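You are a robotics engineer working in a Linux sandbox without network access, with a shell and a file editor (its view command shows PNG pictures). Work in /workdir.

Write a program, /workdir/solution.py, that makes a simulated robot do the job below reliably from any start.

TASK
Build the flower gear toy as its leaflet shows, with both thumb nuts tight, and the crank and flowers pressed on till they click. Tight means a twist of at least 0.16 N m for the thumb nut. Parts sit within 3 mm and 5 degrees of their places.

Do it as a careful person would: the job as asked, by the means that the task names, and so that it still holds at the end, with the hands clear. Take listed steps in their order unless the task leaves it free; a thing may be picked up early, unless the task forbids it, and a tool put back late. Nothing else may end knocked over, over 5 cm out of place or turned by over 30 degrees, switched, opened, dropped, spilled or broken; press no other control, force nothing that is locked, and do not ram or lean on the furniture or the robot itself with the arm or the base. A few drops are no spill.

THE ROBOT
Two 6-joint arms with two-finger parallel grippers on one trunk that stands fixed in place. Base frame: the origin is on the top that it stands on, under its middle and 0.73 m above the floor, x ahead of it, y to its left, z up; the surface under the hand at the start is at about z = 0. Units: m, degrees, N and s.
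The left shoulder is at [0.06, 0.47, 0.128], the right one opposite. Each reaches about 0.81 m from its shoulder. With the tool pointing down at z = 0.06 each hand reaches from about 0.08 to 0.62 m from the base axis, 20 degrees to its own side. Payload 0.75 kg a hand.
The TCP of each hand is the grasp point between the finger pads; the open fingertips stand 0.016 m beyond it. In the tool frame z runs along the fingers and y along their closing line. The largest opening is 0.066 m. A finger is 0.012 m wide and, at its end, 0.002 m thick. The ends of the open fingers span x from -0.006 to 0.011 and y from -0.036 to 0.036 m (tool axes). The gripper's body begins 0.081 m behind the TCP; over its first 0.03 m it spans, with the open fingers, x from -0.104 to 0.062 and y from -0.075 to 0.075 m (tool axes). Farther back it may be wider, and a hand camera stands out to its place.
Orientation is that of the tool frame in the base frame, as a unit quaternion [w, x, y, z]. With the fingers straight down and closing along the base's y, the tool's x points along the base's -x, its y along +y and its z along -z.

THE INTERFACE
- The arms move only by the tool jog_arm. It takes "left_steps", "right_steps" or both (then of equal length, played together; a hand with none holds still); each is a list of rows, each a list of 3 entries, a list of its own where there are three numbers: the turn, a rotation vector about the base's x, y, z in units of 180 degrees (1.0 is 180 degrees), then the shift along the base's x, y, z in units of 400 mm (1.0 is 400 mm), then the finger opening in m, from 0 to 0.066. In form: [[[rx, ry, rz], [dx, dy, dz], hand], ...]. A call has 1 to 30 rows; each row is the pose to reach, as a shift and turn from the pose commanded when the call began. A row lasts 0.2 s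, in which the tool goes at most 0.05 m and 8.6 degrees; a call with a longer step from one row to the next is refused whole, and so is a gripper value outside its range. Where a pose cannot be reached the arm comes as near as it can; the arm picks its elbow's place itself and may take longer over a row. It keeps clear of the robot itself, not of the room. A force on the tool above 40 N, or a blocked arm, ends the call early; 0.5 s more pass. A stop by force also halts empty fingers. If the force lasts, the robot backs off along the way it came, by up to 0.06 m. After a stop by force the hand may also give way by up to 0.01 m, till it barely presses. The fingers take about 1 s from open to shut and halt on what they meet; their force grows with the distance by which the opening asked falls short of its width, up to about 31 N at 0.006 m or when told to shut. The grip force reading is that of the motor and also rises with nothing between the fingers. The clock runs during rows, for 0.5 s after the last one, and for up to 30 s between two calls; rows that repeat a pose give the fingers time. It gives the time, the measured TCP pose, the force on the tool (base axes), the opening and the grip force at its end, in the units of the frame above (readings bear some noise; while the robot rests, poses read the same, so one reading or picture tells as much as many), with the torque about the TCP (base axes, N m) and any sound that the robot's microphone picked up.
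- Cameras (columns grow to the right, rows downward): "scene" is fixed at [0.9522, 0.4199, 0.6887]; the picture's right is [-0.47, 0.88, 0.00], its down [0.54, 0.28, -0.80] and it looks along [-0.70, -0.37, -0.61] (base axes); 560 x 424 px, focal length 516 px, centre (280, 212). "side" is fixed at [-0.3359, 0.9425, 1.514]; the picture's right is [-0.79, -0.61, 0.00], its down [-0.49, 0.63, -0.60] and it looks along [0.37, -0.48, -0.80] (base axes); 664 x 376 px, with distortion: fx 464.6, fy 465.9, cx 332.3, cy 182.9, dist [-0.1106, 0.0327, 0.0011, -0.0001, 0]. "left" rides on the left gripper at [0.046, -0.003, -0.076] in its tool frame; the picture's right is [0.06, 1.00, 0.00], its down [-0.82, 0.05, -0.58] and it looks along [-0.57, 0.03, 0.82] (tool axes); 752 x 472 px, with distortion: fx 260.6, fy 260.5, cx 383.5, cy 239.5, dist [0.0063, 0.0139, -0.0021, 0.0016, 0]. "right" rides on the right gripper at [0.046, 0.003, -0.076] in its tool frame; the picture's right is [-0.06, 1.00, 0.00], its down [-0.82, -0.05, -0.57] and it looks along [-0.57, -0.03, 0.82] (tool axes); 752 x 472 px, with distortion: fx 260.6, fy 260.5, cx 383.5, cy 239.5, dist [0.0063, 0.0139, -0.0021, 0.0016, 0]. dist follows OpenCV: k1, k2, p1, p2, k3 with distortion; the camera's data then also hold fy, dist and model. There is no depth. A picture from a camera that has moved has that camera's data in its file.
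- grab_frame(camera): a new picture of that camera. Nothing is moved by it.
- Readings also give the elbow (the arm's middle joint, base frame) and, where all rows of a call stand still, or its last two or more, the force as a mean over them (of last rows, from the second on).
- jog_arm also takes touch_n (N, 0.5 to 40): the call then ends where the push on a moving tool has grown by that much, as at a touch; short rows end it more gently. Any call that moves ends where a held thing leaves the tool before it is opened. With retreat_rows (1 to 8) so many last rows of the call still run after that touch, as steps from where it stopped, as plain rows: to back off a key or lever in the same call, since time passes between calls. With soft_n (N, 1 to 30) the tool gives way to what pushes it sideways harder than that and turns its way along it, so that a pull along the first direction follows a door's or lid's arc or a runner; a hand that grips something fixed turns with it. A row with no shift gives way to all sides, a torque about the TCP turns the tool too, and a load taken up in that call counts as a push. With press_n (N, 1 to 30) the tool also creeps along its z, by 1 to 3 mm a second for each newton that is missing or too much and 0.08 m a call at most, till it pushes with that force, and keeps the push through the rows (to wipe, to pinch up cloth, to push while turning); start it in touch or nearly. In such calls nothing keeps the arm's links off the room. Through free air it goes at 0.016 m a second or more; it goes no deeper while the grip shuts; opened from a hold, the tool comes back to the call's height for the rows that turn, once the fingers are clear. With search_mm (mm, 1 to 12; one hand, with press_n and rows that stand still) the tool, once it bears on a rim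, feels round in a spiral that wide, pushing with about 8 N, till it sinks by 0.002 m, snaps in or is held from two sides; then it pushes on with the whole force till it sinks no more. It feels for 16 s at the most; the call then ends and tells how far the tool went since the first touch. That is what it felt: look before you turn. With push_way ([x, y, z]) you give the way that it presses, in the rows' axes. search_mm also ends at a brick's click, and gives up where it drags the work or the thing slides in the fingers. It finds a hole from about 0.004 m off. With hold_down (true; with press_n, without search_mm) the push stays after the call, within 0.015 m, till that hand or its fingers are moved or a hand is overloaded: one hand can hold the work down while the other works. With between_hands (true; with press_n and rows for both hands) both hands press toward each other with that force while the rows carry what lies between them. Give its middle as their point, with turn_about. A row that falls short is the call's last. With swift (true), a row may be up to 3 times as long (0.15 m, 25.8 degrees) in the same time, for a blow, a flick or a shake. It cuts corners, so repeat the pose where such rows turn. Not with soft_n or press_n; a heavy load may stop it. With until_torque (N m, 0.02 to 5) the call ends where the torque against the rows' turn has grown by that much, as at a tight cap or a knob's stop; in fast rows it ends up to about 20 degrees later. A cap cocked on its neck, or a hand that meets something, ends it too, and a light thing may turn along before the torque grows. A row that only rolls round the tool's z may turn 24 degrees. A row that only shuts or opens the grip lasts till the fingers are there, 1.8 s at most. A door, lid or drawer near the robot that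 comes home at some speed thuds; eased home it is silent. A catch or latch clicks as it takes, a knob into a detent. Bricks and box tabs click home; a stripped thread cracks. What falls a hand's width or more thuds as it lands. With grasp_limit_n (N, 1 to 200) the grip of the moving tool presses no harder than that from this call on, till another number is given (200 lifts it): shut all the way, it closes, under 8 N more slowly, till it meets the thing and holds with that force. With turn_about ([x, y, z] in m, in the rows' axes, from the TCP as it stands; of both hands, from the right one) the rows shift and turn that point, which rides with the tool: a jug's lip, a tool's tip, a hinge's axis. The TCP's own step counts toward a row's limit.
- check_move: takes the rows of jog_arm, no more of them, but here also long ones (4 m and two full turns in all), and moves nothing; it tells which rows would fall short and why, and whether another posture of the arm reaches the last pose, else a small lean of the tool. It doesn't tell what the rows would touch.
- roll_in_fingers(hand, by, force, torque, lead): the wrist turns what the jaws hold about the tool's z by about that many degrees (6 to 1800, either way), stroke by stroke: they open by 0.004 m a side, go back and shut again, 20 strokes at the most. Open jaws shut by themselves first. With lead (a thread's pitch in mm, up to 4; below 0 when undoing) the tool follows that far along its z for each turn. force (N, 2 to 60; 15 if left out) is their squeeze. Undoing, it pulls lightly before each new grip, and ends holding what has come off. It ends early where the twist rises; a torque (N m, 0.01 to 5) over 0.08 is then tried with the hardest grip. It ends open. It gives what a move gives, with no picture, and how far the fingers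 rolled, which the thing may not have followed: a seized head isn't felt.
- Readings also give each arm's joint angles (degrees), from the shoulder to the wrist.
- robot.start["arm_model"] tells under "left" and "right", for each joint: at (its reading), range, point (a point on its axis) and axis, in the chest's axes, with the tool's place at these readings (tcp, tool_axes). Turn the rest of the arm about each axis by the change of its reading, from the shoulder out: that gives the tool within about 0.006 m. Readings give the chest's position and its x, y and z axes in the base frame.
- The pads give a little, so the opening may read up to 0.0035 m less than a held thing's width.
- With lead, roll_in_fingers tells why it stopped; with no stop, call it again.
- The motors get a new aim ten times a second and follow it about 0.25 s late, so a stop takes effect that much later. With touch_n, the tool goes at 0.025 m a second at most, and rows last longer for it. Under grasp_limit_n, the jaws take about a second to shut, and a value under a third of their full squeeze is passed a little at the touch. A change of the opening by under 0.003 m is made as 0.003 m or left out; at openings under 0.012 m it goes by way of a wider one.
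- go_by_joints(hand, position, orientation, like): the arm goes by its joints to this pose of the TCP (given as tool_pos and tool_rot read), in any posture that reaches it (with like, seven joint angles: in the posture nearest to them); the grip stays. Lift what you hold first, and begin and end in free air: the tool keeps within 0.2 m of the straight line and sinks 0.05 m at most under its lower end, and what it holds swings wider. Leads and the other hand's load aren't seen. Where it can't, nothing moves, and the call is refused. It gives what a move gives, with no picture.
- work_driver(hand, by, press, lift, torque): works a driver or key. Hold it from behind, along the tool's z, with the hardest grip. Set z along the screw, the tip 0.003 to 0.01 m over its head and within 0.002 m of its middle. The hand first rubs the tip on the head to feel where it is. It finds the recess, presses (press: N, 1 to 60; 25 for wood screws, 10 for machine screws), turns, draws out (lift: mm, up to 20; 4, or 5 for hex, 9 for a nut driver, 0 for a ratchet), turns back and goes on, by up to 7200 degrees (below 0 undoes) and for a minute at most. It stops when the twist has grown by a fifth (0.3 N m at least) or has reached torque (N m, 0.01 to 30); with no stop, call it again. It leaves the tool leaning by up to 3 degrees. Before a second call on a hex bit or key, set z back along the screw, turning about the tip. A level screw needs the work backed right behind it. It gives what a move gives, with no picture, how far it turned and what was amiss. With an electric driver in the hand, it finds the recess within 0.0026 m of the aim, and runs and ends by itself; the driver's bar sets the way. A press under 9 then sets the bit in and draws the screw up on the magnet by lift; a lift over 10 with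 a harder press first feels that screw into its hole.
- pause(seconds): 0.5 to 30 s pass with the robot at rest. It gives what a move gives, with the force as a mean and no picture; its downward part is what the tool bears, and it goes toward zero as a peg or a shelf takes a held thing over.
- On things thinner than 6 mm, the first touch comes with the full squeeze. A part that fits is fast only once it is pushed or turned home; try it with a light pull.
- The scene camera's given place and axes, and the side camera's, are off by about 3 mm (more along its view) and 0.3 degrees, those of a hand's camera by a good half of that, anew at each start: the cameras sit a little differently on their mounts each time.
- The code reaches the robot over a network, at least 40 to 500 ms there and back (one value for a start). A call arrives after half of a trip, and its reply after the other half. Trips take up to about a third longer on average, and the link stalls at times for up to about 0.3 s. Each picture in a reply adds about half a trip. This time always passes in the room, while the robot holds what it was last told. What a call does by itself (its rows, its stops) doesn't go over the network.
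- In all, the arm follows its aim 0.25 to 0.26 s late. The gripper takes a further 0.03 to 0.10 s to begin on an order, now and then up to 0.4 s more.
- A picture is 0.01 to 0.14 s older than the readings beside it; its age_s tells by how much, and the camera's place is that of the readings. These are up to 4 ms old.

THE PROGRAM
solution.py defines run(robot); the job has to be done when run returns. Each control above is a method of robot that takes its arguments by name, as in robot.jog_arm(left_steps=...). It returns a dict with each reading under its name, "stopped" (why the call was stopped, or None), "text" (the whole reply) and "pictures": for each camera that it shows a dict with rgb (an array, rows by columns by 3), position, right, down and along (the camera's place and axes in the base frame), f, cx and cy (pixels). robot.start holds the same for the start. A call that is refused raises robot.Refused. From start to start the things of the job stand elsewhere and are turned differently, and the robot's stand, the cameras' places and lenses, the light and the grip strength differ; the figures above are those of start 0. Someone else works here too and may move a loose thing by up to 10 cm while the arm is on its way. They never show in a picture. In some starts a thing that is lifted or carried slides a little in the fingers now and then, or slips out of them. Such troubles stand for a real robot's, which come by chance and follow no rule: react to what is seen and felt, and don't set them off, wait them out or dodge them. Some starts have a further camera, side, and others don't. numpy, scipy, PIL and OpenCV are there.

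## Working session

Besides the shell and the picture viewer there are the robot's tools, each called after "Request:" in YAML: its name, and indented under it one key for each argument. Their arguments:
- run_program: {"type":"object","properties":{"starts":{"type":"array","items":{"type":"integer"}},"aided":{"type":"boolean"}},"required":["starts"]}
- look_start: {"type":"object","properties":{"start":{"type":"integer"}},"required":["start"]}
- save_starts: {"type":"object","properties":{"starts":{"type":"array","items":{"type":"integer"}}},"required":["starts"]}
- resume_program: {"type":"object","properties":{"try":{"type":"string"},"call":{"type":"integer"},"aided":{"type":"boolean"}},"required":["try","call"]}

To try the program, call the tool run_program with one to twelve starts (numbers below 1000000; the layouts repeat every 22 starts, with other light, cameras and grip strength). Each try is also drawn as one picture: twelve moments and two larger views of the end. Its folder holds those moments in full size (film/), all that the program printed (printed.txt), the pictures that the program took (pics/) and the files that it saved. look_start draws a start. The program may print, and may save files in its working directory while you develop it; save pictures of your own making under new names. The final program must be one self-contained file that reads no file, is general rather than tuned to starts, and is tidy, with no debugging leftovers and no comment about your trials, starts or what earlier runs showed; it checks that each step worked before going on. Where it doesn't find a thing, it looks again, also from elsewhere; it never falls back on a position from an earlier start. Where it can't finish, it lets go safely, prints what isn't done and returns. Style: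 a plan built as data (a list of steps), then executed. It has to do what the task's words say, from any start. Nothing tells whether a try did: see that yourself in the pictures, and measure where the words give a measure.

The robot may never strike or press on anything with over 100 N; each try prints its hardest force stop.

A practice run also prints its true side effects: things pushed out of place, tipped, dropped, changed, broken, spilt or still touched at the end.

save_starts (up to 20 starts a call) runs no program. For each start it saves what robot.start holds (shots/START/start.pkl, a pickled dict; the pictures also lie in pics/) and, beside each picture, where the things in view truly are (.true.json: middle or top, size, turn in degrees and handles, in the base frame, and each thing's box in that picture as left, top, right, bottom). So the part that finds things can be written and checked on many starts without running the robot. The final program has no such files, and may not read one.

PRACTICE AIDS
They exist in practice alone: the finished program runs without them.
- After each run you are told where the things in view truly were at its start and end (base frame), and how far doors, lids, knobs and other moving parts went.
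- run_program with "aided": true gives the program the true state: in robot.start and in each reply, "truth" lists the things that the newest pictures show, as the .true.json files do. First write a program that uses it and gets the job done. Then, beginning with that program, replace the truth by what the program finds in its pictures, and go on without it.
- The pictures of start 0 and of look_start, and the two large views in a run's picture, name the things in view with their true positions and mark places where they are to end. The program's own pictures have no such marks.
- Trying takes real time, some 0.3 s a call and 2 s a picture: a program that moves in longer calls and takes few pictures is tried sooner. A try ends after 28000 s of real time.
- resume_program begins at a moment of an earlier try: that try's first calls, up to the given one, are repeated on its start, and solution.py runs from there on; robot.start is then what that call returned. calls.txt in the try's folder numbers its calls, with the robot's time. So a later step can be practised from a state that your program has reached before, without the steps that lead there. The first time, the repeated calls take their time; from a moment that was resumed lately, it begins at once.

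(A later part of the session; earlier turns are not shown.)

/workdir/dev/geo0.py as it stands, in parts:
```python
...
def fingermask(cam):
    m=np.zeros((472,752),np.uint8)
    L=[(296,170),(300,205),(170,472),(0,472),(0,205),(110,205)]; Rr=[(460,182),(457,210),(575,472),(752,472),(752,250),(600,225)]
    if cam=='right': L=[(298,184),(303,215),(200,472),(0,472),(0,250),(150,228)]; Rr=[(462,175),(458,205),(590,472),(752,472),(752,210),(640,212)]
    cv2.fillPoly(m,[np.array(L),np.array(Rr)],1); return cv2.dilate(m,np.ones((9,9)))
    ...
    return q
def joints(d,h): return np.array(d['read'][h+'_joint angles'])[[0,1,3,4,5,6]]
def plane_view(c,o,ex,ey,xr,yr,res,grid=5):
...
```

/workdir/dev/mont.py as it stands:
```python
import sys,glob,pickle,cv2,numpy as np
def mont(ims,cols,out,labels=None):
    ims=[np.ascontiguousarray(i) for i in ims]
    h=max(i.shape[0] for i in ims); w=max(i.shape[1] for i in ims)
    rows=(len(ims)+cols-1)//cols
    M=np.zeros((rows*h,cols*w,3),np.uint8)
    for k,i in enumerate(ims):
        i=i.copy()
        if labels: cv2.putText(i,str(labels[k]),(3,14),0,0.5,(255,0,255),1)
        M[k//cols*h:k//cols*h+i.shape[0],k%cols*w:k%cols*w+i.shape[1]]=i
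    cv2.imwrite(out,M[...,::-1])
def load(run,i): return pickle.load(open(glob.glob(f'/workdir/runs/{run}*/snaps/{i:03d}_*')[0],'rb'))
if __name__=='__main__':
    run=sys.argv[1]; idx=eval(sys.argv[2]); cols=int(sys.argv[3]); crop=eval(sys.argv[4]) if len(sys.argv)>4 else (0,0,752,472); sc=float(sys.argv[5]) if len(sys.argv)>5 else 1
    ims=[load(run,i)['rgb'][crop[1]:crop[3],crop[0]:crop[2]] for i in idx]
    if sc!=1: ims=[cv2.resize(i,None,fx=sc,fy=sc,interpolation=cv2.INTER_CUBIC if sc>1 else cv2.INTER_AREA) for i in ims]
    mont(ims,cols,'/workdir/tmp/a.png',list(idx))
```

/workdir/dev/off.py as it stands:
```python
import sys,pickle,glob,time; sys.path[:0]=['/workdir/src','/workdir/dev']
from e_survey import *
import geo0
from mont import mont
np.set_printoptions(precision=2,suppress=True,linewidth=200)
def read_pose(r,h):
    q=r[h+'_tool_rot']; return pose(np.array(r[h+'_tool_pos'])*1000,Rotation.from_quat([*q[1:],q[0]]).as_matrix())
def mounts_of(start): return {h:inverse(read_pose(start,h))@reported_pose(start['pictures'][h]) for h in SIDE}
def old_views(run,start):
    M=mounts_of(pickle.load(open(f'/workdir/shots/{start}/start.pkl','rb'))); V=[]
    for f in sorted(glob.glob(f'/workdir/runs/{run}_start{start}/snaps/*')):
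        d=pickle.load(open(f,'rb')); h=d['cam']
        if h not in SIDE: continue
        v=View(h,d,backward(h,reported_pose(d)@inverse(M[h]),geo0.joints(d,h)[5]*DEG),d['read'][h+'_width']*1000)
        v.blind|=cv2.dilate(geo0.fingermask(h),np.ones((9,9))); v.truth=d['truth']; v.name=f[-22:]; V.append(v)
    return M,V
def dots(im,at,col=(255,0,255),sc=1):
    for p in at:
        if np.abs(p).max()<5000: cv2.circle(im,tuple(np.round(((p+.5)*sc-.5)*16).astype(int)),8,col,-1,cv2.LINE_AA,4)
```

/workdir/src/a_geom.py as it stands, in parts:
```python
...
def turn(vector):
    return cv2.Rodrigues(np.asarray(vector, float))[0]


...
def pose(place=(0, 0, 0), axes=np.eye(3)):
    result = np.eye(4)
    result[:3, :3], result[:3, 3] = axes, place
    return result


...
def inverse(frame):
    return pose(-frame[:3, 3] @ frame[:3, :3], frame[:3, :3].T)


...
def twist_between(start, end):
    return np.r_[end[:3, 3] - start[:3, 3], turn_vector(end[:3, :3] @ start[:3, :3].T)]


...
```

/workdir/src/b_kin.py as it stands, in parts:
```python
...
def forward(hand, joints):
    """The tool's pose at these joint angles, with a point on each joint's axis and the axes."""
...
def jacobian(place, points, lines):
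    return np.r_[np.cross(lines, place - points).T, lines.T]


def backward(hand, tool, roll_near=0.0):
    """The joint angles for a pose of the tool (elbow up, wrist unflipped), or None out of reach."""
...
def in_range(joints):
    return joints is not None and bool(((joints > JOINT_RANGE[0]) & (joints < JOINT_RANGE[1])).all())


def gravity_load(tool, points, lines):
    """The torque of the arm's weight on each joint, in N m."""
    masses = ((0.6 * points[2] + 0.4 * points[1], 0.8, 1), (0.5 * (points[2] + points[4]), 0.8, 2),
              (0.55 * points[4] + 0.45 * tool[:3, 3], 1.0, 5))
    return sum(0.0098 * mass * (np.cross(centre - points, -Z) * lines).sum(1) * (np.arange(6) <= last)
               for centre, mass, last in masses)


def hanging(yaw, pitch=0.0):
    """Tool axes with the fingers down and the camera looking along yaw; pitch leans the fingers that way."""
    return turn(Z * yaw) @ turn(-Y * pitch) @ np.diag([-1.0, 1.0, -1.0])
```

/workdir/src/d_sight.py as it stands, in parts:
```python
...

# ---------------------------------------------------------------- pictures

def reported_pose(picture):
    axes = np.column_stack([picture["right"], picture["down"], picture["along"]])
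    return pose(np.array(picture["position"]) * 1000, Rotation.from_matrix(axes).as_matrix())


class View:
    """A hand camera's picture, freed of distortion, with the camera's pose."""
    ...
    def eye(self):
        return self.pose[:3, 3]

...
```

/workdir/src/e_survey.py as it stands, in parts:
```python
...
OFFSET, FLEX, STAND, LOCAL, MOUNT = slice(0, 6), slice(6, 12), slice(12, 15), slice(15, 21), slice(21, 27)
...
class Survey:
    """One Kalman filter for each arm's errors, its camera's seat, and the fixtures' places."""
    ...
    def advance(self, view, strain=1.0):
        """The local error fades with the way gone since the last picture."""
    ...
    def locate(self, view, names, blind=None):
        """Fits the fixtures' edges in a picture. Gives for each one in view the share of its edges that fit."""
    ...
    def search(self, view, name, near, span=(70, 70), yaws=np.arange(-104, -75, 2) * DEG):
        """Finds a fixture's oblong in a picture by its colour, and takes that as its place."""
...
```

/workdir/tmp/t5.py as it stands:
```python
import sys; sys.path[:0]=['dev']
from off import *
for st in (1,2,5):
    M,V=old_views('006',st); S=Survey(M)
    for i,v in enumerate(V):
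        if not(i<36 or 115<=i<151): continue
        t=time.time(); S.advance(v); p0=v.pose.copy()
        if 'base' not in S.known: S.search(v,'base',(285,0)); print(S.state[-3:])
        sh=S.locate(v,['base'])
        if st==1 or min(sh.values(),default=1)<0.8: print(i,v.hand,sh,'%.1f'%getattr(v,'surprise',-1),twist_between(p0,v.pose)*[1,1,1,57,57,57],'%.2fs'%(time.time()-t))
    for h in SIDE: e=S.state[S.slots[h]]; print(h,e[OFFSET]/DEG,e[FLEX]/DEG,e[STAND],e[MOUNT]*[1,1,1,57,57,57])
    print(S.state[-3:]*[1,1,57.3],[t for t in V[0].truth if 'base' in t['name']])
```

```bash
cd /workdir; sed -i 's/if st==1 or min/if min/; s/\[t for t in V\[0\].truth if .base. in t\[.name.\]\]/[t["centre"]+[t["yaw"]] for t in __import__("json").load(open(glob.glob(f"shots\/{st}\/pics\/*right*.true.json")[0]))["things"] if "base" in t["name"]]/' tmp/t5.py; python3 tmp/t5.py
```

```text
[291.39 -34.86  -1.68]
left [-0.17 -0.16 -0.13  1.36 -0.45  0.67] [ 0.   -0.    0.08  0.11  0.01  0.  ] [ 0.09  1.58 -1.1 ] [ 2.88 -0.   -0.79 -0.08 -0.01 -0.01]
right [-0.32  0.21 -0.19  0.61 -0.12 -2.01] [ 0.   -0.    0.05 -0.09  0.06 -0.  ] [-0.08 -1.58 -0.48] [ 0.85  0.96 -0.88  0.03  0.04 -0.03]
[284.75 -35.82 -93.58] [[0.284, -0.035, 0.027, -93.0]]
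[289.   -34.    -1.57]
left [-1.47 -0.15  0.21  2.52  0.07 -0.82] [ 0.   -0.    0.01 -0.04  0.   -0.  ] [ 0.22 -0.37 -0.49] [ 1.45  0.12 -2.06 -0.03 -0.11  0.01]
right [ 0.88  0.52 -0.13 -1.66 -2.34 -1.4 ] [ 0.    0.01  0.16 -0.12 -0.09 -0.  ] [-0.21  0.35 -0.06] [-0.11 -0.11  0.7  -0.2   0.03 -0.02]
[284.36 -24.31 -89.44] [[0.28, -0.025, 0.027, -90.0]]
[297.   -18.    -1.57]
left [-0.14  0.2   0.15 -0.41 -1.09 -3.03] [ 0.   -0.01 -0.05 -0.15 -0.04 -0.  ] [ 0.02 -1.65 -0.13] [-0.25 -0.08 -2.19  0.07  0.02  0.03]
right [ 1.75  0.79 -0.62 -5.06 -1.34  0.6 ] [ 0.    0.    0.08 -0.01 -0.05 -0.  ] [-0.01  1.66 -0.75] [ 1.2   0.82 -1.08 -0.03  0.05  0.  ]
[291.12 -20.84 -93.76] [[0.286, -0.02, 0.027, -94.0]]
```

```bash
cd /workdir; python3 - <<'E'
import json,glob,collections
T=collections.defaultdict(dict)
for s in range(22):
    for f in glob.glob(f'shots/{s}/pics/*.true.json'):
        for t in json.load(open(f))['things']:
            T[t['name']][s]=t
print({k:len(v) for k,v in T.items()})
for n in T:
    if any(w in n for w in('leaf','board','rest')):
        for s,t in T[n].items(): print(n,s,t['centre'],t['size'],t['yaw'])
E
grep -rh -i "leaflet" runs/005_start0/*.txt | head -5; ls runs/005_start0
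```

```text
{'gear toy base': 22, 'steel axle': 8, 'green hub gear': 22, 'red hub gear': 22, 'yellow hub gear': 22, 'blue hub gear': 22, 'pink hub gear': 22, 'bridge strip': 22, 'gift sign': 22, 'green crank': 22, 'red flower': 22, 'yellow flower': 22, 'blue flower': 18, 'pink flower': 17, 'thumb nut': 17, 'bridge rest': 10, 'gear toy leaflet': 2, 'flower board': 2}
bridge rest 1 [0.394, -0.011, 0.007] [0.248, 0.05, 0.014] -91.0
bridge rest 2 [0.4, -0.025, 0.007] [0.248, 0.05, 0.014] -90.0
bridge rest 3 [0.399, 0.029, 0.007] [0.248, 0.05, 0.014] -90.0
bridge rest 4 [0.403, -0.043, 0.007] [0.248, 0.05, 0.014] -90.0
bridge rest 7 [0.4, -0.025, 0.007] [0.248, 0.05, 0.014] -90.0
bridge rest 9 [0.4, -0.025, 0.007] [0.248, 0.05, 0.014] -90.0
bridge rest 10 [0.4, -0.025, 0.007] [0.248, 0.05, 0.014] -90.0
bridge rest 12 [0.391, -0.023, 0.007] [0.248, 0.05, 0.014] -90.0
bridge rest 16 [0.396, -0.006, 0.007] [0.248, 0.05, 0.014] -89.0
bridge rest 20 [0.394, -0.019, 0.007] [0.248, 0.05, 0.014] -91.0
gear toy leaflet 5 [0.542, 0.057, 0.133] [0.42, 0.193, 0.265] -91.0
gear toy leaflet 17 [0.545, 0.066, 0.133] [0.42, 0.193, 0.265] -90.0
flower board 18 [0.305, -0.357, 0.012] [0.24, 0.22, 0.024] -90.0
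flower board 21 [0.31, -0.34, 0.012] [0.24, 0.22, 0.024] -90.0
calls.txt
film
film.png
log.pkl
pics
printed.txt
snaps
solution.py
```

```bash
cd /workdir/src && cat > f_arm.py <<'E'
from e_survey import *


# ---------------------------------------------------------------- moving an arm

SAG = np.array([0, -0.2, 0, 0, 0, 0]) * DEG
STICK = np.array([0.2, 0.75, 0.4, 0.3, 0.25, 0.2]) * DEG
OPEN = 66.0


def read_pose(reply, hand):
    w, x, y, z = reply[hand + "_tool_rot"]
    return pose(np.array(reply[hand + "_tool_pos"]) * 1000, Rotation.from_quat([x, y, z, w]).as_matrix())


def read_joints(reply, hand):
    """The joint angles, sharpened by the tool's reading."""
    joints = np.delete(reply[hand + "_joint angles"], 2) * DEG
    tool, points, lines = forward(hand, joints)
    trust = 1 / np.r_[[0.08] * 3, [0.04 * DEG] * 3, [0.035 * DEG] * 6]
    rows = np.r_[jacobian(tool[:3, 3], points, lines), np.eye(6)] * trust[:, None]
    return joints + np.linalg.lstsq(rows, np.r_[twist_between(tool, read_pose(reply, hand)), np.zeros(6)] * trust,
                                    rcond=None)[0]


def sag(hand, joints):
    return SAG * gravity_load(*forward(hand, joints))


class Arm:
    """One arm. It keeps track of its aim, which leads the soft joints by their sag and their sticking."""

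    def __init__(self, robot, hand, survey):
        self.robot, self.hand, self.survey = robot, hand, survey
        self.grip = OPEN
        self.take(robot.start)
        self.aim = self.joints.copy()

    def take(self, reply):
        self.reply = reply
        self.joints = read_joints(reply, self.hand)
        self.width = reply[self.hand + "_width"] * 1000

    @property
    def tool(self):
        return self.survey.tool(self.hand, self.joints)

    def joints_for(self, tool):
        return self.survey.joints_for(self.hand, tool)

    def send(self, aims, grip=None, **options):
        """Plays aims (joint angles), one a row. Gives why it was stopped, or None."""
        self.grip = self.grip if grip is None else float(np.clip(grip, 0, OPEN))
        for first in range(0, len(aims), 30):
            start, part = forward(self.hand, self.aim)[0], aims[first:first + 30]
            twists = [twist_between(start, forward(self.hand, aim)[0]) for aim in part]
            rows = [[list(twist[3:] / np.pi), list(twist[:3] / 400), self.grip / 1000] for twist in twists]
            self.take(self.robot.jog_arm(**{self.hand + "_steps": rows}, **options))
            self.aim = part[-1]
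            if self.reply["stopped"]:
                self.aim = self.joints + sag(self.hand, self.joints)
                return self.reply["stopped"]
        return None

    def reset_aim(self):
        """Sets the aim outright, where a call has left it unknown."""
        self.aim = self.joints + sag(self.hand, self.joints)
        aim = forward(self.hand, self.aim)[0]
        x, y, z, w = Rotation.from_matrix(aim[:3, :3]).as_quat()
        self.take(self.robot.go_by_joints(hand=self.hand, position=list(aim[:3, 3] / 1000), orientation=[w, x, y, z],
                                          like=list(np.insert(self.aim, 2, 0) / DEG)))

    def follow(self, path, grip=None, rest=1, **options):
        """Leads the joints along a path of readings."""
        last, aims = self.joints, []
        lead = np.clip(self.aim - last - sag(self.hand, last), -STICK, STICK)
        for joints in path:
            lead, last = np.clip(lead + 3 * (joints - last), -STICK, STICK), joints
            aims.append(joints + sag(self.hand, joints) + lead)
        return self.send(aims + aims[-1:] * rest, grip, **options)

    def look(self):
        picture = self.robot.grab_frame(camera=self.hand)["pictures"][self.hand]
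        self.joints = backward(self.hand, reported_pose(picture) @ inverse(self.survey.mounts[self.hand]), self.joints[5])
        return View(self.hand, picture, self.joints, self.width)


def joint_path(hand, start, end, stride=40.0):
    """Steps straight through the joints' space, none too long for a row."""
    count = 1
    while True:
        path = [start + (end - start) * k / count for k in range(count + 1)]
        tools = [forward(hand, joints)[0] for joints in path]
        twists = np.array([twist_between(a, b) for a, b in zip(tools, tools[1:])])
        over = max(np.linalg.norm(twists[:, :3], axis=1).max() / stride, np.linalg.norm(twists[:, 3:], axis=1).max() / (7 * DEG))
        if over <= 1:
            return path[1:]
        count = max(count + 1, int(count * over))
E
cd /workdir; cat > dev/rec.py <<'E'
import sys,os,pickle,time; sys.path[:0]=['/workdir/src','/workdir/dev']
import numpy as np
class Rec:
    """robot proxy that records calls"""
    def __init__(s,r): s.r=r; s.start=r.start; s.Refused=r.Refused; s.n=0; s.last={k:v for k,v in r.start.items() if k!='pictures'}; s.tag=''; s.log=[]; s.truth=r.start.get('truth'); os.makedirs('snaps',exist_ok=True); s.calls=0
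    def grab_frame(s,camera):
        r=s.r.grab_frame(camera=camera); s.calls+=1
        d=dict(r['pictures'][camera]); d.update(cam=camera,read=s.last,truth=r.get('truth'),tag=s.tag); s.truth=r.get('truth')
        pickle.dump(d,open(f'snaps/{s.n:03d}_{camera}_{s.tag}.pkl','wb')); s.n+=1
        return r
    def __getattr__(s,name):
        f=getattr(s.r,name)
        def g(**kw):
            r=f(**kw); s.calls+=1
            if name!='check_move': s.last={k:v for k,v in r.items() if k not in('pictures','truth')}
            s.log.append((name,kw,s.last)); return r
        return g
    def save(s): pickle.dump(s.log,open('log.pkl','wb'))
E
cat > solution.py <<'E'
import sys; sys.path.insert(0,'/workdir/dev')
from rec import *
from f_arm import *
import geo0
def run(robot):
    robot=Rec(robot)
    S=Survey({h:inverse(read_pose(robot.start,h))@reported_pose(robot.start['pictures'][h]) for h in SIDE})
    A={h:Arm(robot,h,S) for h in SIDE}; L=[]; things={}
    def go(h,p,R,grip=None):
        a=A[h]; q=a.joints_for(pose(p,R))
        if not in_range(q): print('out',h,p,None if q is None else q/DEG); return False
        st=a.follow(joint_path(h,a.joints,q),grip)
        L.append((h,q,a.aim.copy(),a.joints.copy()))
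        if st: print('STOP',st); a.reset_aim()
        return True
    def look(h,tag,loc=True):
        robot.tag=tag; v=A[h].look(); v.blind|=cv2.dilate(geo0.fingermask(h),np.ones((9,9))); S.advance(v)
        if 'base' not in S.known: S.search(v,'base',(285,0))
        if loc: S.locate(v,['base'])
        for t in robot.truth or []: things[(t['name'],)+(tuple(np.round(np.array(t['centre'][:2]),2)) if 'nut' in t['name'] or 'axle' in t['name'] else ())]=t
    def park(h): go(h,[230,SIDE[h]*330,200],hanging(0))
    for h in SIDE: A[h].reset_aim()
    park('right')
    for h in SIDE:
        s=SIDE[h]
        for p,yaw,pitch in (([290,60*s,190],0,0),([270,20*s,130],-50*s,10),([280,60*s,110],30*s,-10),([240,120*s,120],-100*s,0),([280,200*s,190],0,0),([170,130*s,190],0,0),([170,330*s,190],0,0),([280,330*s,190],0,0),([370,330*s,190],0,0),([360,150*s,190],0,15),([300,450*s,190],0,0)):
            if go(h,p,hanging(yaw*DEG,pitch*DEG)): look(h,'over')
        for k,t in list(things.items()):
            c=np.array(t['centre'])*1000
            if not any(w in k[0] for w in('hub','nut','crank','red fl','blue fl','pink fl','yellow fl')) or (c[1]>0.05e3)!=(h=='left'): continue
            for d,yaw in (([-5,60,75],0),([-5,-60,75],0),([-30,0,60],0)):
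                p=c+d+[15,0,0]; p[2]=max(p[2],85)
                if p[0]>340 and p[1]>-240 and p[1]<380: 
                    R=hanging(0,20*DEG); p[0]=min(p[0]+25,400)
                else: R=hanging(0)
                if go(h,p,R): look(h,k[0].replace(' ','-'))
        go(h,[290,60*s,130],hanging(0))
        for w in (66,40,20,6,0):
            go(h,[290,60*s,100],hanging(0),w); A[h].send([A[h].aim]*3); look(h,'fing%d'%w,w==66)
        go(h,[290,60*s,150],hanging(0),66)
        park(h)
    pickle.dump((L,things),open('L.pkl','wb')); robot.save()
    for h in SIDE: e=S.state[S.slots[h]]; print(h,np.round(e[OFFSET]/DEG,1))
E
```

```text
(no output)
```

Request:
run_program:
  starts: [12,16,18,23]
  aided: true

```text
start 12: the program crashed; ended at 140 s after 126 calls; force stops 0; side effects: none; picture: runs/009_start12/film.png
truly, at the start (base frame, m): gear toy base middle [0.28, -0.025, 0.027], turned -90.0 degrees; green hub gear middle [0.276, 0.18, 0.034], turned 169.0 degrees; red hub gear middle [0.377, 0.355, 0.034], turned -73.0 degrees; yellow hub gear middle [0.292, 0.325, 0.034], turned -57.0 degrees; blue hub gear middle [0.407, 0.197, 0.034], turned 65.0 degrees; pink hub gear middle [0.298, 0.456, 0.011], turned 117.0 degrees; bridge strip middle [0.391, -0.023, 0.018], turned -90.0 degrees; gift sign middle [0.235, -0.4, 0.026], turned -90.0 degrees; green crank middle [0.286, -0.443, 0.025], turned -156.0 degrees; red flower middle [0.376, -0.207, 0.015], turned 174.0 degrees; yellow flower middle [0.303, -0.291, 0.028], turned -62.0 degrees; blue flower middle [0.3, -0.376, 0.028], turned 24.0 degrees; pink flower middle [0.18, -0.432, 0.016], turned 86.0 degrees; thumb nut middle [0.212, -0.229, 0.024], turned -64.0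 degrees; thumb nut middle [0.407, -0.271, 0.024], turned 17.0 degrees; bridge rest middle [0.391, -0.023, 0.007], turned -90.0 degrees
truly, at the end (base frame, m): gear toy base middle [0.28, -0.025, 0.027], turned -90.0 degrees; green hub gear middle [0.276, 0.18, 0.034], turned 169.0 degrees; red hub gear middle [0.377, 0.355, 0.034], turned -73.0 degrees; yellow hub gear middle [0.292, 0.325, 0.034], turned -57.0 degrees; steel axle middle [0.221, 0.241, 0.022], turned -90.0 degrees; blue hub gear middle [0.407, 0.197, 0.034], turned 65.0 degrees; steel axle middle [0.221, 0.201, 0.022], turned -90.0 degrees; pink hub gear middle [0.298, 0.456, 0.011], turned 117.0 degrees; bridge strip middle [0.391, -0.023, 0.018], turned -90.0 degrees; gift sign middle [0.235, -0.4, 0.026], turned -90.0 degrees; green crank middle [0.286, -0.443, 0.025], turned -156.0 degrees; red flower middle [0.376, -0.207, 0.015], turned 174.0 degrees; yellow flower middle [0.303, -0.291, 0.028], turned -62.0 degrees; blue flower middle [0.3, -0.376, 0.028], turned 24.0 degrees; pink flower middle [0.18, -0.432, 0.016], turned 86.0 degrees; thumb nut middle [0.212, -0.229, 0.024], turned -64.0 degrees
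Traceback (most recent call last):
  File "solution.py", line 36, in run
    if go(h,p,R): look(h,k[0].replace(' ','-'))
       ~~^^^^^^^
  File "solution.py", line 12, in go
    st=a.follow(joint_path(h,a.joints,q),grip)
  File "/workdir/src/f_arm.py", line 80, in follow
    return self.send(aims + aims[-1:] * rest, grip, **options)
           ~~~~~~~~~^^^^^^^^^^^^^^^^^^^^^^^^^^^^^^^^^^^^^^^^^^
  File "/workdir/src/f_arm.py", line 58, in send
    self.take(self.robot.jog_arm(**{self.hand + "_steps": rows}, **options))
              ~~~~~~~~~~~~~~~~~~^^^^^^^^^^^^^^^^^^^^^^^^^^^^^^^^^^^^^^^^^^^
  File "/workdir/dev/rec.py", line 14, in g
    r=f(**kw); s.calls+=1
Refused: row 1 steps farther than a row can; nothing moved

start 16: the program ran to its end; ended at 177 s after 155 calls; force stops 0; side effects: none; picture: runs/009_start16/film.png
truly, at the start (base frame, m): gear toy base middle [0.276, -0.011, 0.027], turned -87.0 degrees; green hub gear middle [0.286, 0.25, 0.034], turned -86.0 degrees; red hub gear middle [0.374, 0.36, 0.034], turned 179.0 degrees; yellow hub gear middle [0.279, 0.34, 0.034], turned -52.0 degrees; blue hub gear middle [0.373, 0.227, 0.034], turned -35.0 degrees; pink hub gear middle [0.244, 0.408, 0.034], turned -4.0 degrees; bridge strip middle [0.396, -0.006, 0.018], turned -89.0 degrees; gift sign middle [0.235, -0.4, 0.026], turned -90.0 degrees; green crank middle [0.267, -0.431, 0.025], turned -102.0 degrees; red flower middle [0.378, -0.33, 0.028], turned -96.0 degrees; yellow flower middle [0.366, -0.243, 0.028], turned -81.0 degrees; blue flower middle [0.326, -0.511, 0.011], turned 107.0 degrees; pink flower middle [0.455, -0.243, 0.011], turned -26.0 degrees; thumb nut middle [0.18, -0.276, 0.007], turned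 -62.0 degrees; thumb nut middle [0.317, -0.384, 0.024], turned -77.0 degrees; bridge rest middle [0.396, -0.006, 0.007], turned -89.0 degrees
truly, at the end (base frame, m): gear toy base middle [0.276, -0.011, 0.027], turned -87.0 degrees; green hub gear middle [0.286, 0.25, 0.034], turned -86.0 degrees; red hub gear middle [0.374, 0.36, 0.034], turned 179.0 degrees; yellow hub gear middle [0.279, 0.34, 0.034], turned -52.0 degrees; blue hub gear middle [0.373, 0.227, 0.034], turned -35.0 degrees; steel axle middle [0.219, 0.21, 0.022], turned -86.0 degrees; pink hub gear middle [0.244, 0.408, 0.034], turned -4.0 degrees; bridge strip middle [0.396, -0.006, 0.018], turned -89.0 degrees; gift sign middle [0.235, -0.4, 0.026], turned -90.0 degrees; green crank middle [0.267, -0.431, 0.025], turned -102.0 degrees; red flower middle [0.378, -0.33, 0.028], turned -96.0 degrees; yellow flower middle [0.366, -0.243, 0.028], turned -81.0 degrees; blue flower middle [0.326, -0.511, 0.011], turned 107.0 degrees; pink flower middle [0.455, -0.243, 0.011], turned -26.0 degrees; thumb nut middle [0.18, -0.276, 0.007], turned -62.0 degrees; thumb nut middle [0.317, -0.384, 0.024], turned -77.0 degrees
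left [-0.9 -0.1  0.1  3.3 -0.9 -0.4]
right [-0.4 -0.3  0.3  0.6 -0.2 -3.1]

start 18: the program crashed; ended at 110 s after 108 calls; force stops 0; side effects: none; picture: runs/009_start18/film.png
truly, at the start (base frame, m): gear toy base middle [0.275, -0.012, 0.027], turned -92.0 degrees; green hub gear middle [0.288, 0.223, 0.034], turned 176.0 degrees; red hub gear middle [0.418, 0.364, 0.034], turned 86.0 degrees; yellow hub gear middle [0.281, 0.335, 0.034], turned 7.0 degrees; blue hub gear middle [0.38, 0.215, 0.034], turned -39.0 degrees; pink hub gear middle [0.385, 0.29, 0.034], turned -22.0 degrees; bridge strip middle [0.401, -0.042, 0.018], turned -84.0 degrees; gift sign middle [0.23, -0.417, 0.026], turned -90.0 degrees; green crank middle [0.408, -0.293, 0.025], turned -22.0 degrees; red flower middle [0.18, -0.392, 0.016], turned -93.0 degrees; yellow flower middle [0.323, -0.273, 0.028], turned 93.0 degrees; blue flower middle [0.274, -0.373, 0.028], turned 30.0 degrees; pink flower middle [0.352, -0.219, 0.017], turned -176.0 degrees; thumb nut middle [0.237, -0.223, 0.013], turned 0.0 degrees; thumb nut middle [0.179, -0.362, 0.013], turned 81.0 degrees; flower board middle [0.305, -0.357, 0.012], turned -90.0 degrees
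truly, at the end (base frame, m): gear toy base middle [0.275, -0.012, 0.027], turned -92.0 degrees; green hub gear middle [0.288, 0.223, 0.034], turned 176.0 degrees; red hub gear middle [0.418, 0.364, 0.034], turned 86.0 degrees; yellow hub gear middle [0.281, 0.335, 0.034], turned 7.0 degrees; blue hub gear middle [0.38, 0.215, 0.034], turned -39.0 degrees; steel axle middle [0.225, 0.21, 0.022], turned -90.0 degrees; pink hub gear middle [0.385, 0.29, 0.034], turned -22.0 degrees; bridge strip middle [0.401, -0.042, 0.018], turned -84.0 degrees; gift sign middle [0.23, -0.417, 0.026], turned -90.0 degrees; green crank middle [0.408, -0.293, 0.025], turned -22.0 degrees; red flower middle [0.18, -0.392, 0.016], turned -93.0 degrees; yellow flower middle [0.323, -0.273, 0.028], turned 93.0 degrees; blue flower middle [0.274, -0.373, 0.028], turned 30.0 degrees; pink flower middle [0.352, -0.219, 0.017], turned -176.0 degrees; thumb nut middle [0.237, -0.223, 0.013], turned 0.0 degrees; thumb nut middle [0.179, -0.362, 0.013], turned 81.0 degrees
Traceback (most recent call last):
  File "solution.py", line 36, in run
    if go(h,p,R): look(h,k[0].replace(' ','-'))
       ~~^^^^^^^
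  File "solution.py", line 12, in go
    st=a.follow(joint_path(h,a.joints,q),grip)
  File "/workdir/src/f_arm.py", line 80, in follow
    return self.send(aims + aims[-1:] * rest, grip, **options)
           ~~~~~~~~~^^^^^^^^^^^^^^^^^^^^^^^^^^^^^^^^^^^^^^^^^^
  File "/workdir/src/f_arm.py", line 58, in send
    self.take(self.robot.jog_arm(**{self.hand + "_steps": rows}, **options))
              ~~~~~~~~~~~~~~~~~~^^^^^^^^^^^^^^^^^^^^^^^^^^^^^^^^^^^^^^^^^^^
  File "/workdir/dev/rec.py", line 14, in g
    r=f(**kw); s.calls+=1
Refused: row 1 steps farther than a row can; nothing moved

start 23: the program ran to its end; ended at 152 s after 149 calls; force stops 0; side effects: none; picture: runs/009_start23/film.png
truly, at the start (base frame, m): gear toy base middle [0.284, -0.034, 0.027], turned -93.0 degrees; steel axle middle [0.225, 0.37, 0.022], turned -90.0 degrees; green hub gear middle [0.289, 0.174, 0.034], turned 175.0 degrees; steel axle middle [0.225, 0.33, 0.022], turned -90.0 degrees; red hub gear middle [0.409, 0.373, 0.034], turned 107.0 degrees; yellow hub gear middle [0.279, 0.329, 0.034], turned 117.0 degrees; blue hub gear middle [0.388, 0.266, 0.034], turned 168.0 degrees; pink hub gear middle [0.309, 0.46, 0.011], turned 160.0 degrees; bridge strip middle [0.395, -0.011, 0.018], turned -91.0 degrees; gift sign middle [0.242, -0.426, 0.026], turned -89.0 degrees; green crank middle [0.376, -0.47, 0.025], turned -70.0 degrees; red flower middle [0.285, -0.436, 0.028], turned -64.0 degrees; yellow flower middle [0.418, -0.366, 0.028], turned 12.0 degrees; blue flower middle [0.349, -0.407, 0.028], turned -1.0 degrees; pink flower middle [0.342, -0.315, 0.028], turned 170.0 degrees; thumb nut middle [0.179, -0.023, 0.007], turned -97.0 degrees
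truly, at the end (base frame, m): gear toy base middle [0.284, -0.034, 0.027], turned -93.0 degrees; steel axle middle [0.225, 0.37, 0.022], turned -90.0 degrees; green hub gear middle [0.289, 0.174, 0.034], turned 175.0 degrees; steel axle middle [0.225, 0.33, 0.022], turned -90.0 degrees; red hub gear middle [0.409, 0.373, 0.034], turned 107.0 degrees; yellow hub gear middle [0.279, 0.329, 0.034], turned 117.0 degrees; blue hub gear middle [0.388, 0.266, 0.034], turned 168.0 degrees; steel axle middle [0.225, 0.21, 0.022], turned -90.0 degrees; pink hub gear middle [0.309, 0.46, 0.011], turned 160.0 degrees; bridge strip middle [0.395, -0.011, 0.018], turned -91.0 degrees; gift sign middle [0.242, -0.426, 0.026], turned -89.0 degrees; green crank middle [0.376, -0.47, 0.025], turned -70.0 degrees; red flower middle [0.285, -0.436, 0.028], turned -64.0 degrees; yellow flower middle [0.418, -0.366, 0.028], turned 12.0 degrees; blue flower middle [0.349, -0.407, 0.028], turned -1.0 degrees; pink flower middle [0.342, -0.315, 0.028], turned 170.0 degrees
left [-0.2 -0.3  0.1  1.4 -0.5  0.4]
right [-0.3  0.3 -0.1  0.6 -0.1 -2. ]
```

```bash
cd /workdir; ls runs/009_start16/snaps | tr '\n' ' '; python3 dev/mont.py 009_start16 "list(range(0,11))+list(range(26,31))" 4 "(0,0,752,472)" 0.62
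```

```text
000_left_over.pkl 001_left_over.pkl 002_left_over.pkl 003_left_over.pkl 004_left_over.pkl 005_left_over.pkl 006_left_over.pkl 007_left_over.pkl 008_left_over.pkl 009_left_over.pkl 010_left_over.pkl 011_left_green-hub-gear.pkl 012_left_green-hub-gear.pkl 013_left_green-hub-gear.pkl 014_left_red-hub-gear.pkl 015_left_red-hub-gear.pkl 016_left_red-hub-gear.pkl 017_left_yellow-hub-gear.pkl 018_left_yellow-hub-gear.pkl 019_left_yellow-hub-gear.pkl 020_left_blue-hub-gear.pkl 021_left_blue-hub-gear.pkl 022_left_blue-hub-gear.pkl 023_left_pink-hub-gear.pkl 024_left_pink-hub-gear.pkl 025_left_pink-hub-gear.pkl 026_left_fing66.pkl 027_left_fing40.pkl 028_left_fing20.pkl 029_left_fing6.pkl 030_left_fing0.pkl 031_right_over.pkl 032_right_over.pkl 033_right_over.pkl 034_right_over.pkl 035_right_over.pkl 036_right_over.pkl 037_right_over.pkl 038_right_over.pkl 039_right_over.pkl 040_right_over.pkl 041_right_over.pkl 042_right_green-crank.pkl 043_right_green-crank.pkl 044_right_green-crank.pkl 045_right_red-flower.pkl 046_right_red-flower.pkl 047_right_red-flower.pkl 048_right_yellow-flower.pkl 049_right_yellow-flower.pkl 050_right_yellow-flower.pkl 051_right_blue-flower.pkl 052_right_blue-flower.pkl 053_right_blue-flower.pkl 054_right_pink-flower.pkl 055_right_pink-flower.pkl 056_right_pink-flower.pkl 057_right_thumb-nut.pkl 058_right_thumb-nut.pkl 059_right_thumb-nut.pkl 060_right_thumb-nut.pkl 061_right_thumb-nut.pkl 062_right_thumb-nut.pkl 063_right_fing66.pkl 064_right_fing40.pkl 065_right_fing20.pkl 066_right_fing6.pkl 067_right_fing0.pkl 
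```

View /workdir/tmp/a.png

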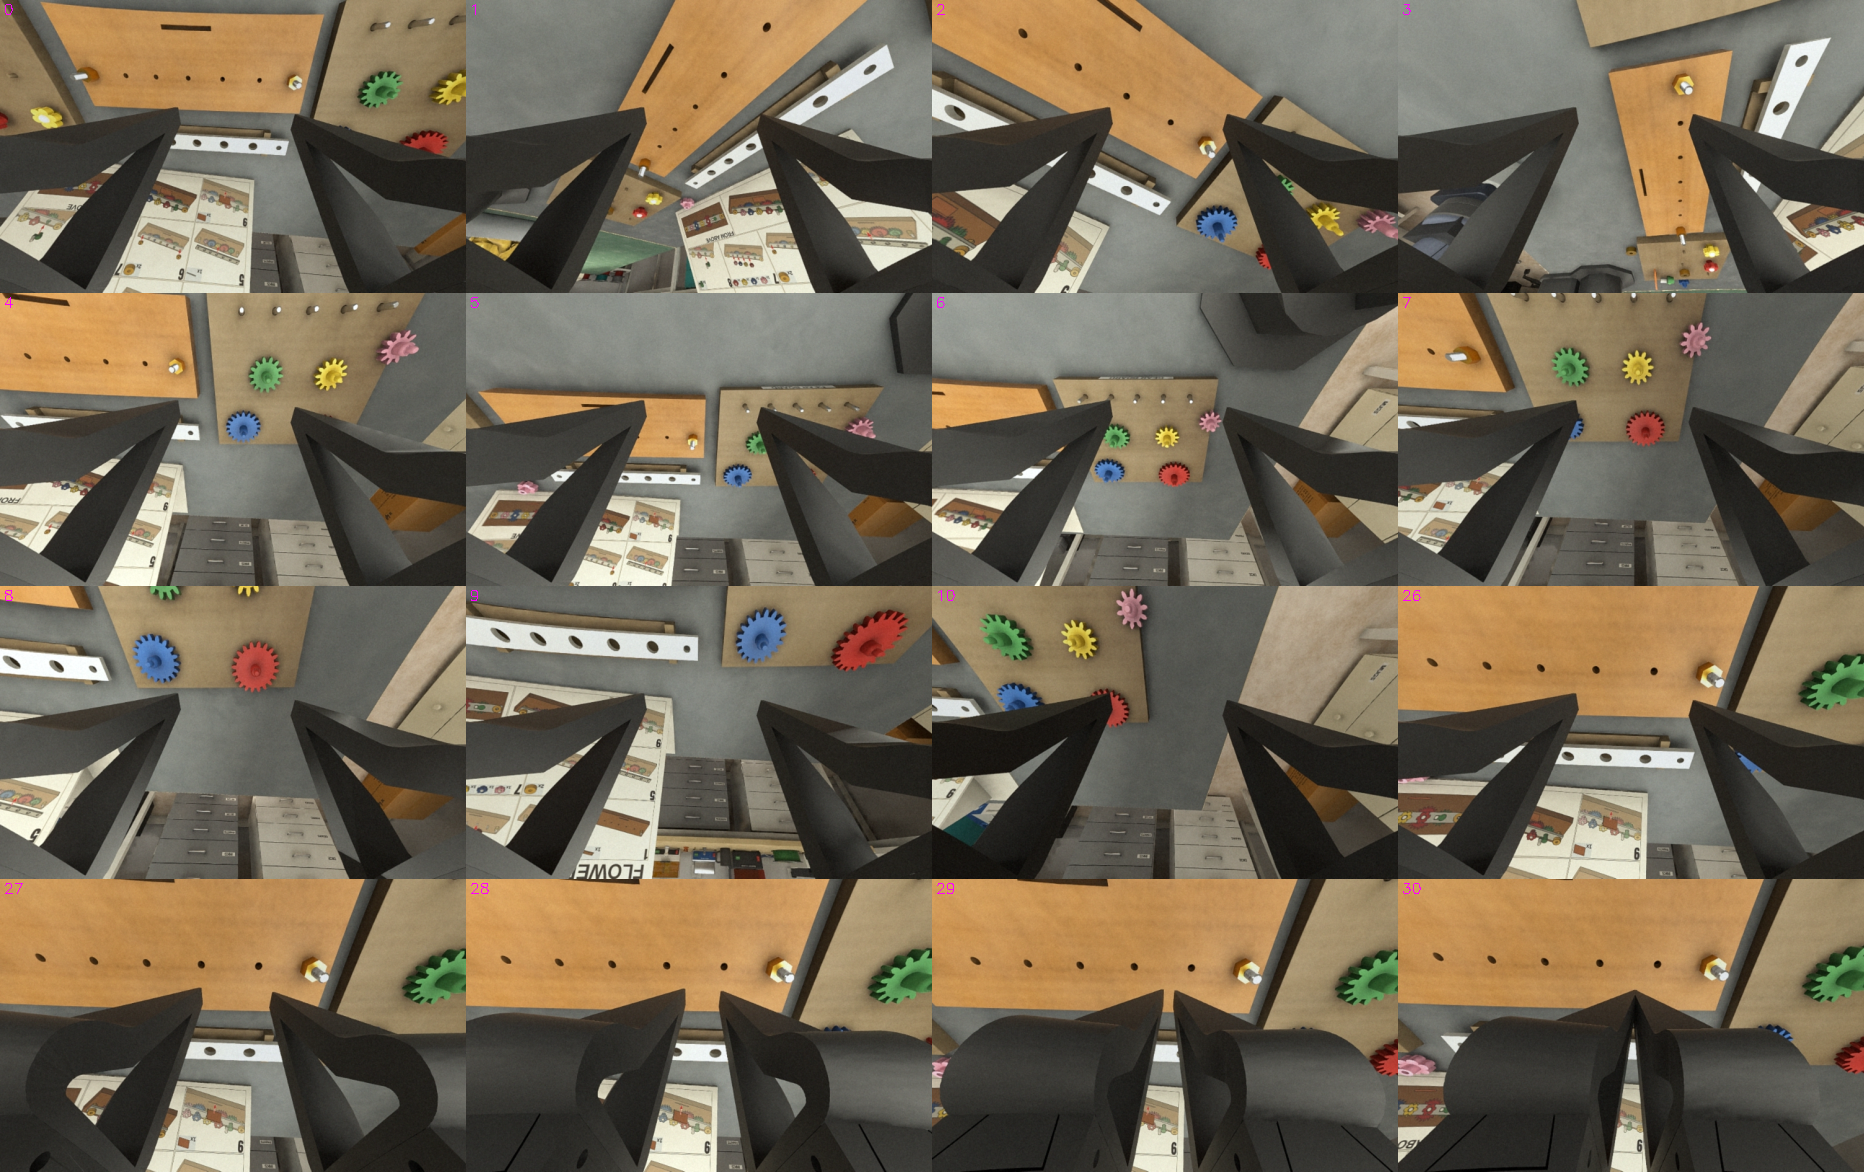

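```bash
cd /workdir; python3 - <<'E'
import re
s=open('src/f_arm.py').read()
s=s.replace('''        self.grip = self.grip if grip is None else float(np.clip(grip, 0, OPEN))
''','''        self.grip = self.grip if grip is None else float(np.clip(grip, 0, OPEN))
        aims = [row for last, aim in zip([self.aim] + aims, aims) for row in joint_path(self.hand, last, aim, 48.0, 8.3)]
''')
s=s.replace("def joint_path(hand, start, end, stride=40.0):","def joint_path(hand, start, end, stride=40.0, swing=7.0):").replace("/ (7 * DEG))","/ (swing * DEG))")
open('src/f_arm.py','w').write(s)
E
cp solution.py dev/exp_data.py
cat > solution.py <<'E'
import sys; sys.path.insert(0,'/workdir/dev')
from rec import *
from f_arm import *
import geo0
def run(robot):
    robot=Rec(robot)
    S=Survey({h:inverse(read_pose(robot.start,h))@reported_pose(robot.start['pictures'][h]) for h in SIDE})
    A={h:Arm(robot,h,S) for h in SIDE}; L=[]
    def go(h,p,R,grip=None):
        a=A[h]; q=a.joints_for(pose(p,R))
        if not in_range(q): print('out',h,p,None if q is None else q/DEG); return False
        st=a.follow(joint_path(h,a.joints,q),grip,rest=2)
        if st: print('STOP',st); a.reset_aim()
        return True
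    def look(h,tag,loc=True):
        robot.tag=tag; v=A[h].look(); v.blind|=cv2.dilate(geo0.fingermask(h),np.ones((9,9))); S.advance(v)
        if 'base' not in S.known: S.search(v,'base',(285,0))
        if loc: S.locate(v,['base'])
        L.append((tag,v,{k:A[k].tool for k in A},{k:A[k].width for k in A}))
    def park(h): go(h,[230,SIDE[h]*330,200],hanging(0))
    for h in SIDE: A[h].reset_aim()
    park('right')
    for h in SIDE:
        s=SIDE[h]
        for p,yaw,pitch in (([290,60*s,190],0,0),([270,20*s,130],-50*s,10),([280,60*s,110],30*s,-10),([240,120*s,120],-100*s,0),([280,60*s,130],-90*s,45),([240,90*s,130],80*s,-20),([240,60*s,130],0,0)):
            if go(h,p,hanging(yaw*DEG,pitch*DEG)): look(h,'over')
        park(h)
    go('right',[230,-90,110],hanging(0))
    R=hanging(-90*DEG,55*DEG)
    for w in (66,0):
      for yaw in (0,45,90,135,180,-45,-90) if w else (0,90,-45):
        go('left',[230,110,210],R)
        if not go('right',[230,-90,110],hanging(yaw*DEG),w): continue
        look('right','self')
        go('left',[230,110,210],R); look('left','far%d_%d'%(w,yaw))
        go('left',[230,130,170],hanging(-90*DEG,75*DEG)@turn(Z*90*DEG)); look('left','side%d_%d'%(w,yaw))
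        if yaw in(0,90): go('left',[230,20,150],hanging(-90*DEG,60*DEG)@turn(Z*90*DEG)); look('left','near%d_%d'%(w,yaw))
    pickle.dump(L,open('L.pkl','wb')); robot.save()
E
```

```text
(no output)
```

Request:
run_program:
  starts: [16]

```text
start 16: the program ran to its end; ended at 322 s after 132 calls; force stops 0; side effects: none; picture: runs/010_start16/film.png
truly, at the start (base frame, m): gear toy base middle [0.276, -0.011, 0.027], turned -87.0 degrees; green hub gear middle [0.286, 0.25, 0.034], turned -86.0 degrees; red hub gear middle [0.374, 0.36, 0.034], turned 179.0 degrees; yellow hub gear middle [0.279, 0.34, 0.034], turned -52.0 degrees; blue hub gear middle [0.373, 0.227, 0.034], turned -35.0 degrees; pink hub gear middle [0.244, 0.408, 0.034], turned -4.0 degrees; bridge strip middle [0.396, -0.006, 0.018], turned -89.0 degrees; gift sign middle [0.235, -0.4, 0.026], turned -90.0 degrees; green crank middle [0.267, -0.431, 0.025], turned -102.0 degrees; red flower middle [0.378, -0.33, 0.028], turned -96.0 degrees; yellow flower middle [0.366, -0.243, 0.028], turned -81.0 degrees; blue flower middle [0.326, -0.511, 0.011], turned 107.0 degrees; pink flower middle [0.455, -0.243, 0.011], turned -26.0 degrees; thumb nut middle [0.18, -0.276, 0.007], turned -62.0 degrees; thumb nut middle [0.317, -0.384, 0.024], turned -77.0 degrees; bridge rest middle [0.396, -0.006, 0.007], turned -89.0 degrees
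truly, at the end (base frame, m): gear toy base middle [0.276, -0.011, 0.027], turned -87.0 degrees; green hub gear middle [0.286, 0.25, 0.034], turned -86.0 degrees; red hub gear middle [0.374, 0.36, 0.034], turned 179.0 degrees; yellow hub gear middle [0.279, 0.34, 0.034], turned -52.0 degrees; blue hub gear middle [0.373, 0.227, 0.034], turned -35.0 degrees; pink hub gear middle [0.244, 0.408, 0.034], turned -4.0 degrees; bridge strip middle [0.396, -0.006, 0.018], turned -89.0 degrees; gift sign middle [0.235, -0.4, 0.026], turned -90.0 degrees; green crank middle [0.267, -0.431, 0.025], turned -102.0 degrees; red flower middle [0.378, -0.33, 0.028], turned -96.0 degrees; yellow flower middle [0.366, -0.243, 0.028], turned -81.0 degrees; blue flower middle [0.326, -0.511, 0.011], turned 107.0 degrees; pink flower middle [0.455, -0.243, 0.011], turned -26.0 degrees; thumb nut middle [0.18, -0.276, 0.007], turned -62.0 degrees; thumb nut middle [0.317, -0.384, 0.024], turned -77.0 degrees; bridge rest middle [0.396, -0.006, 0.007], turned -89.0 degrees
```

```bash
cd /workdir; ls runs/010_start16/snaps | tr '\n' ' '; cat runs/010_start16/printed.txt; cat > tmp/t6.py <<'E'
import sys; sys.path[:0]=['dev']
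from off import *
L=pickle.load(open('runs/010_start16/L.pkl','rb'))
ims=[];lab=[]
for tag,v,T,W in L:
    if tag[:4] in('side','near'):
        im=np.clip(255*(v.rgb/255.)**0.6,0,255).astype(np.uint8)[:260]; ims.append(np.rot90(im,1)); lab.append(tag)
mont(ims,7,'tmp/a.png',lab)
E
python3 tmp/t6.py
```

```text
000_left_over.pkl 001_left_over.pkl 002_left_over.pkl 003_left_over.pkl 004_left_over.pkl 005_left_over.pkl 006_left_over.pkl 007_right_over.pkl 008_right_over.pkl 009_right_over.pkl 010_right_over.pkl 011_right_over.pkl 012_right_over.pkl 013_right_over.pkl 014_right_self.pkl 015_left_far66_0.pkl 016_left_side66_0.pkl 017_left_near66_0.pkl 018_right_self.pkl 019_left_far66_45.pkl 020_left_side66_45.pkl 021_right_self.pkl 022_left_far66_90.pkl 023_left_side66_90.pkl 024_left_near66_90.pkl 025_right_self.pkl 026_left_far66_135.pkl 027_left_side66_135.pkl 028_right_self.pkl 029_left_far66_180.pkl 030_left_side66_180.pkl 031_right_self.pkl 032_left_far66_-45.pkl 033_left_side66_-45.pkl 034_right_self.pkl 035_left_far66_-90.pkl 036_left_side66_-90.pkl 037_right_self.pkl 038_left_far0_0.pkl 039_left_side0_0.pkl 040_left_near0_0.pkl 041_right_self.pkl 042_left_far0_90.pkl 043_left_side0_90.pkl 044_left_near0_90.pkl 045_right_self.pkl 046_left_far0_-45.pkl 047_left_side0_-45.pkl 
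```

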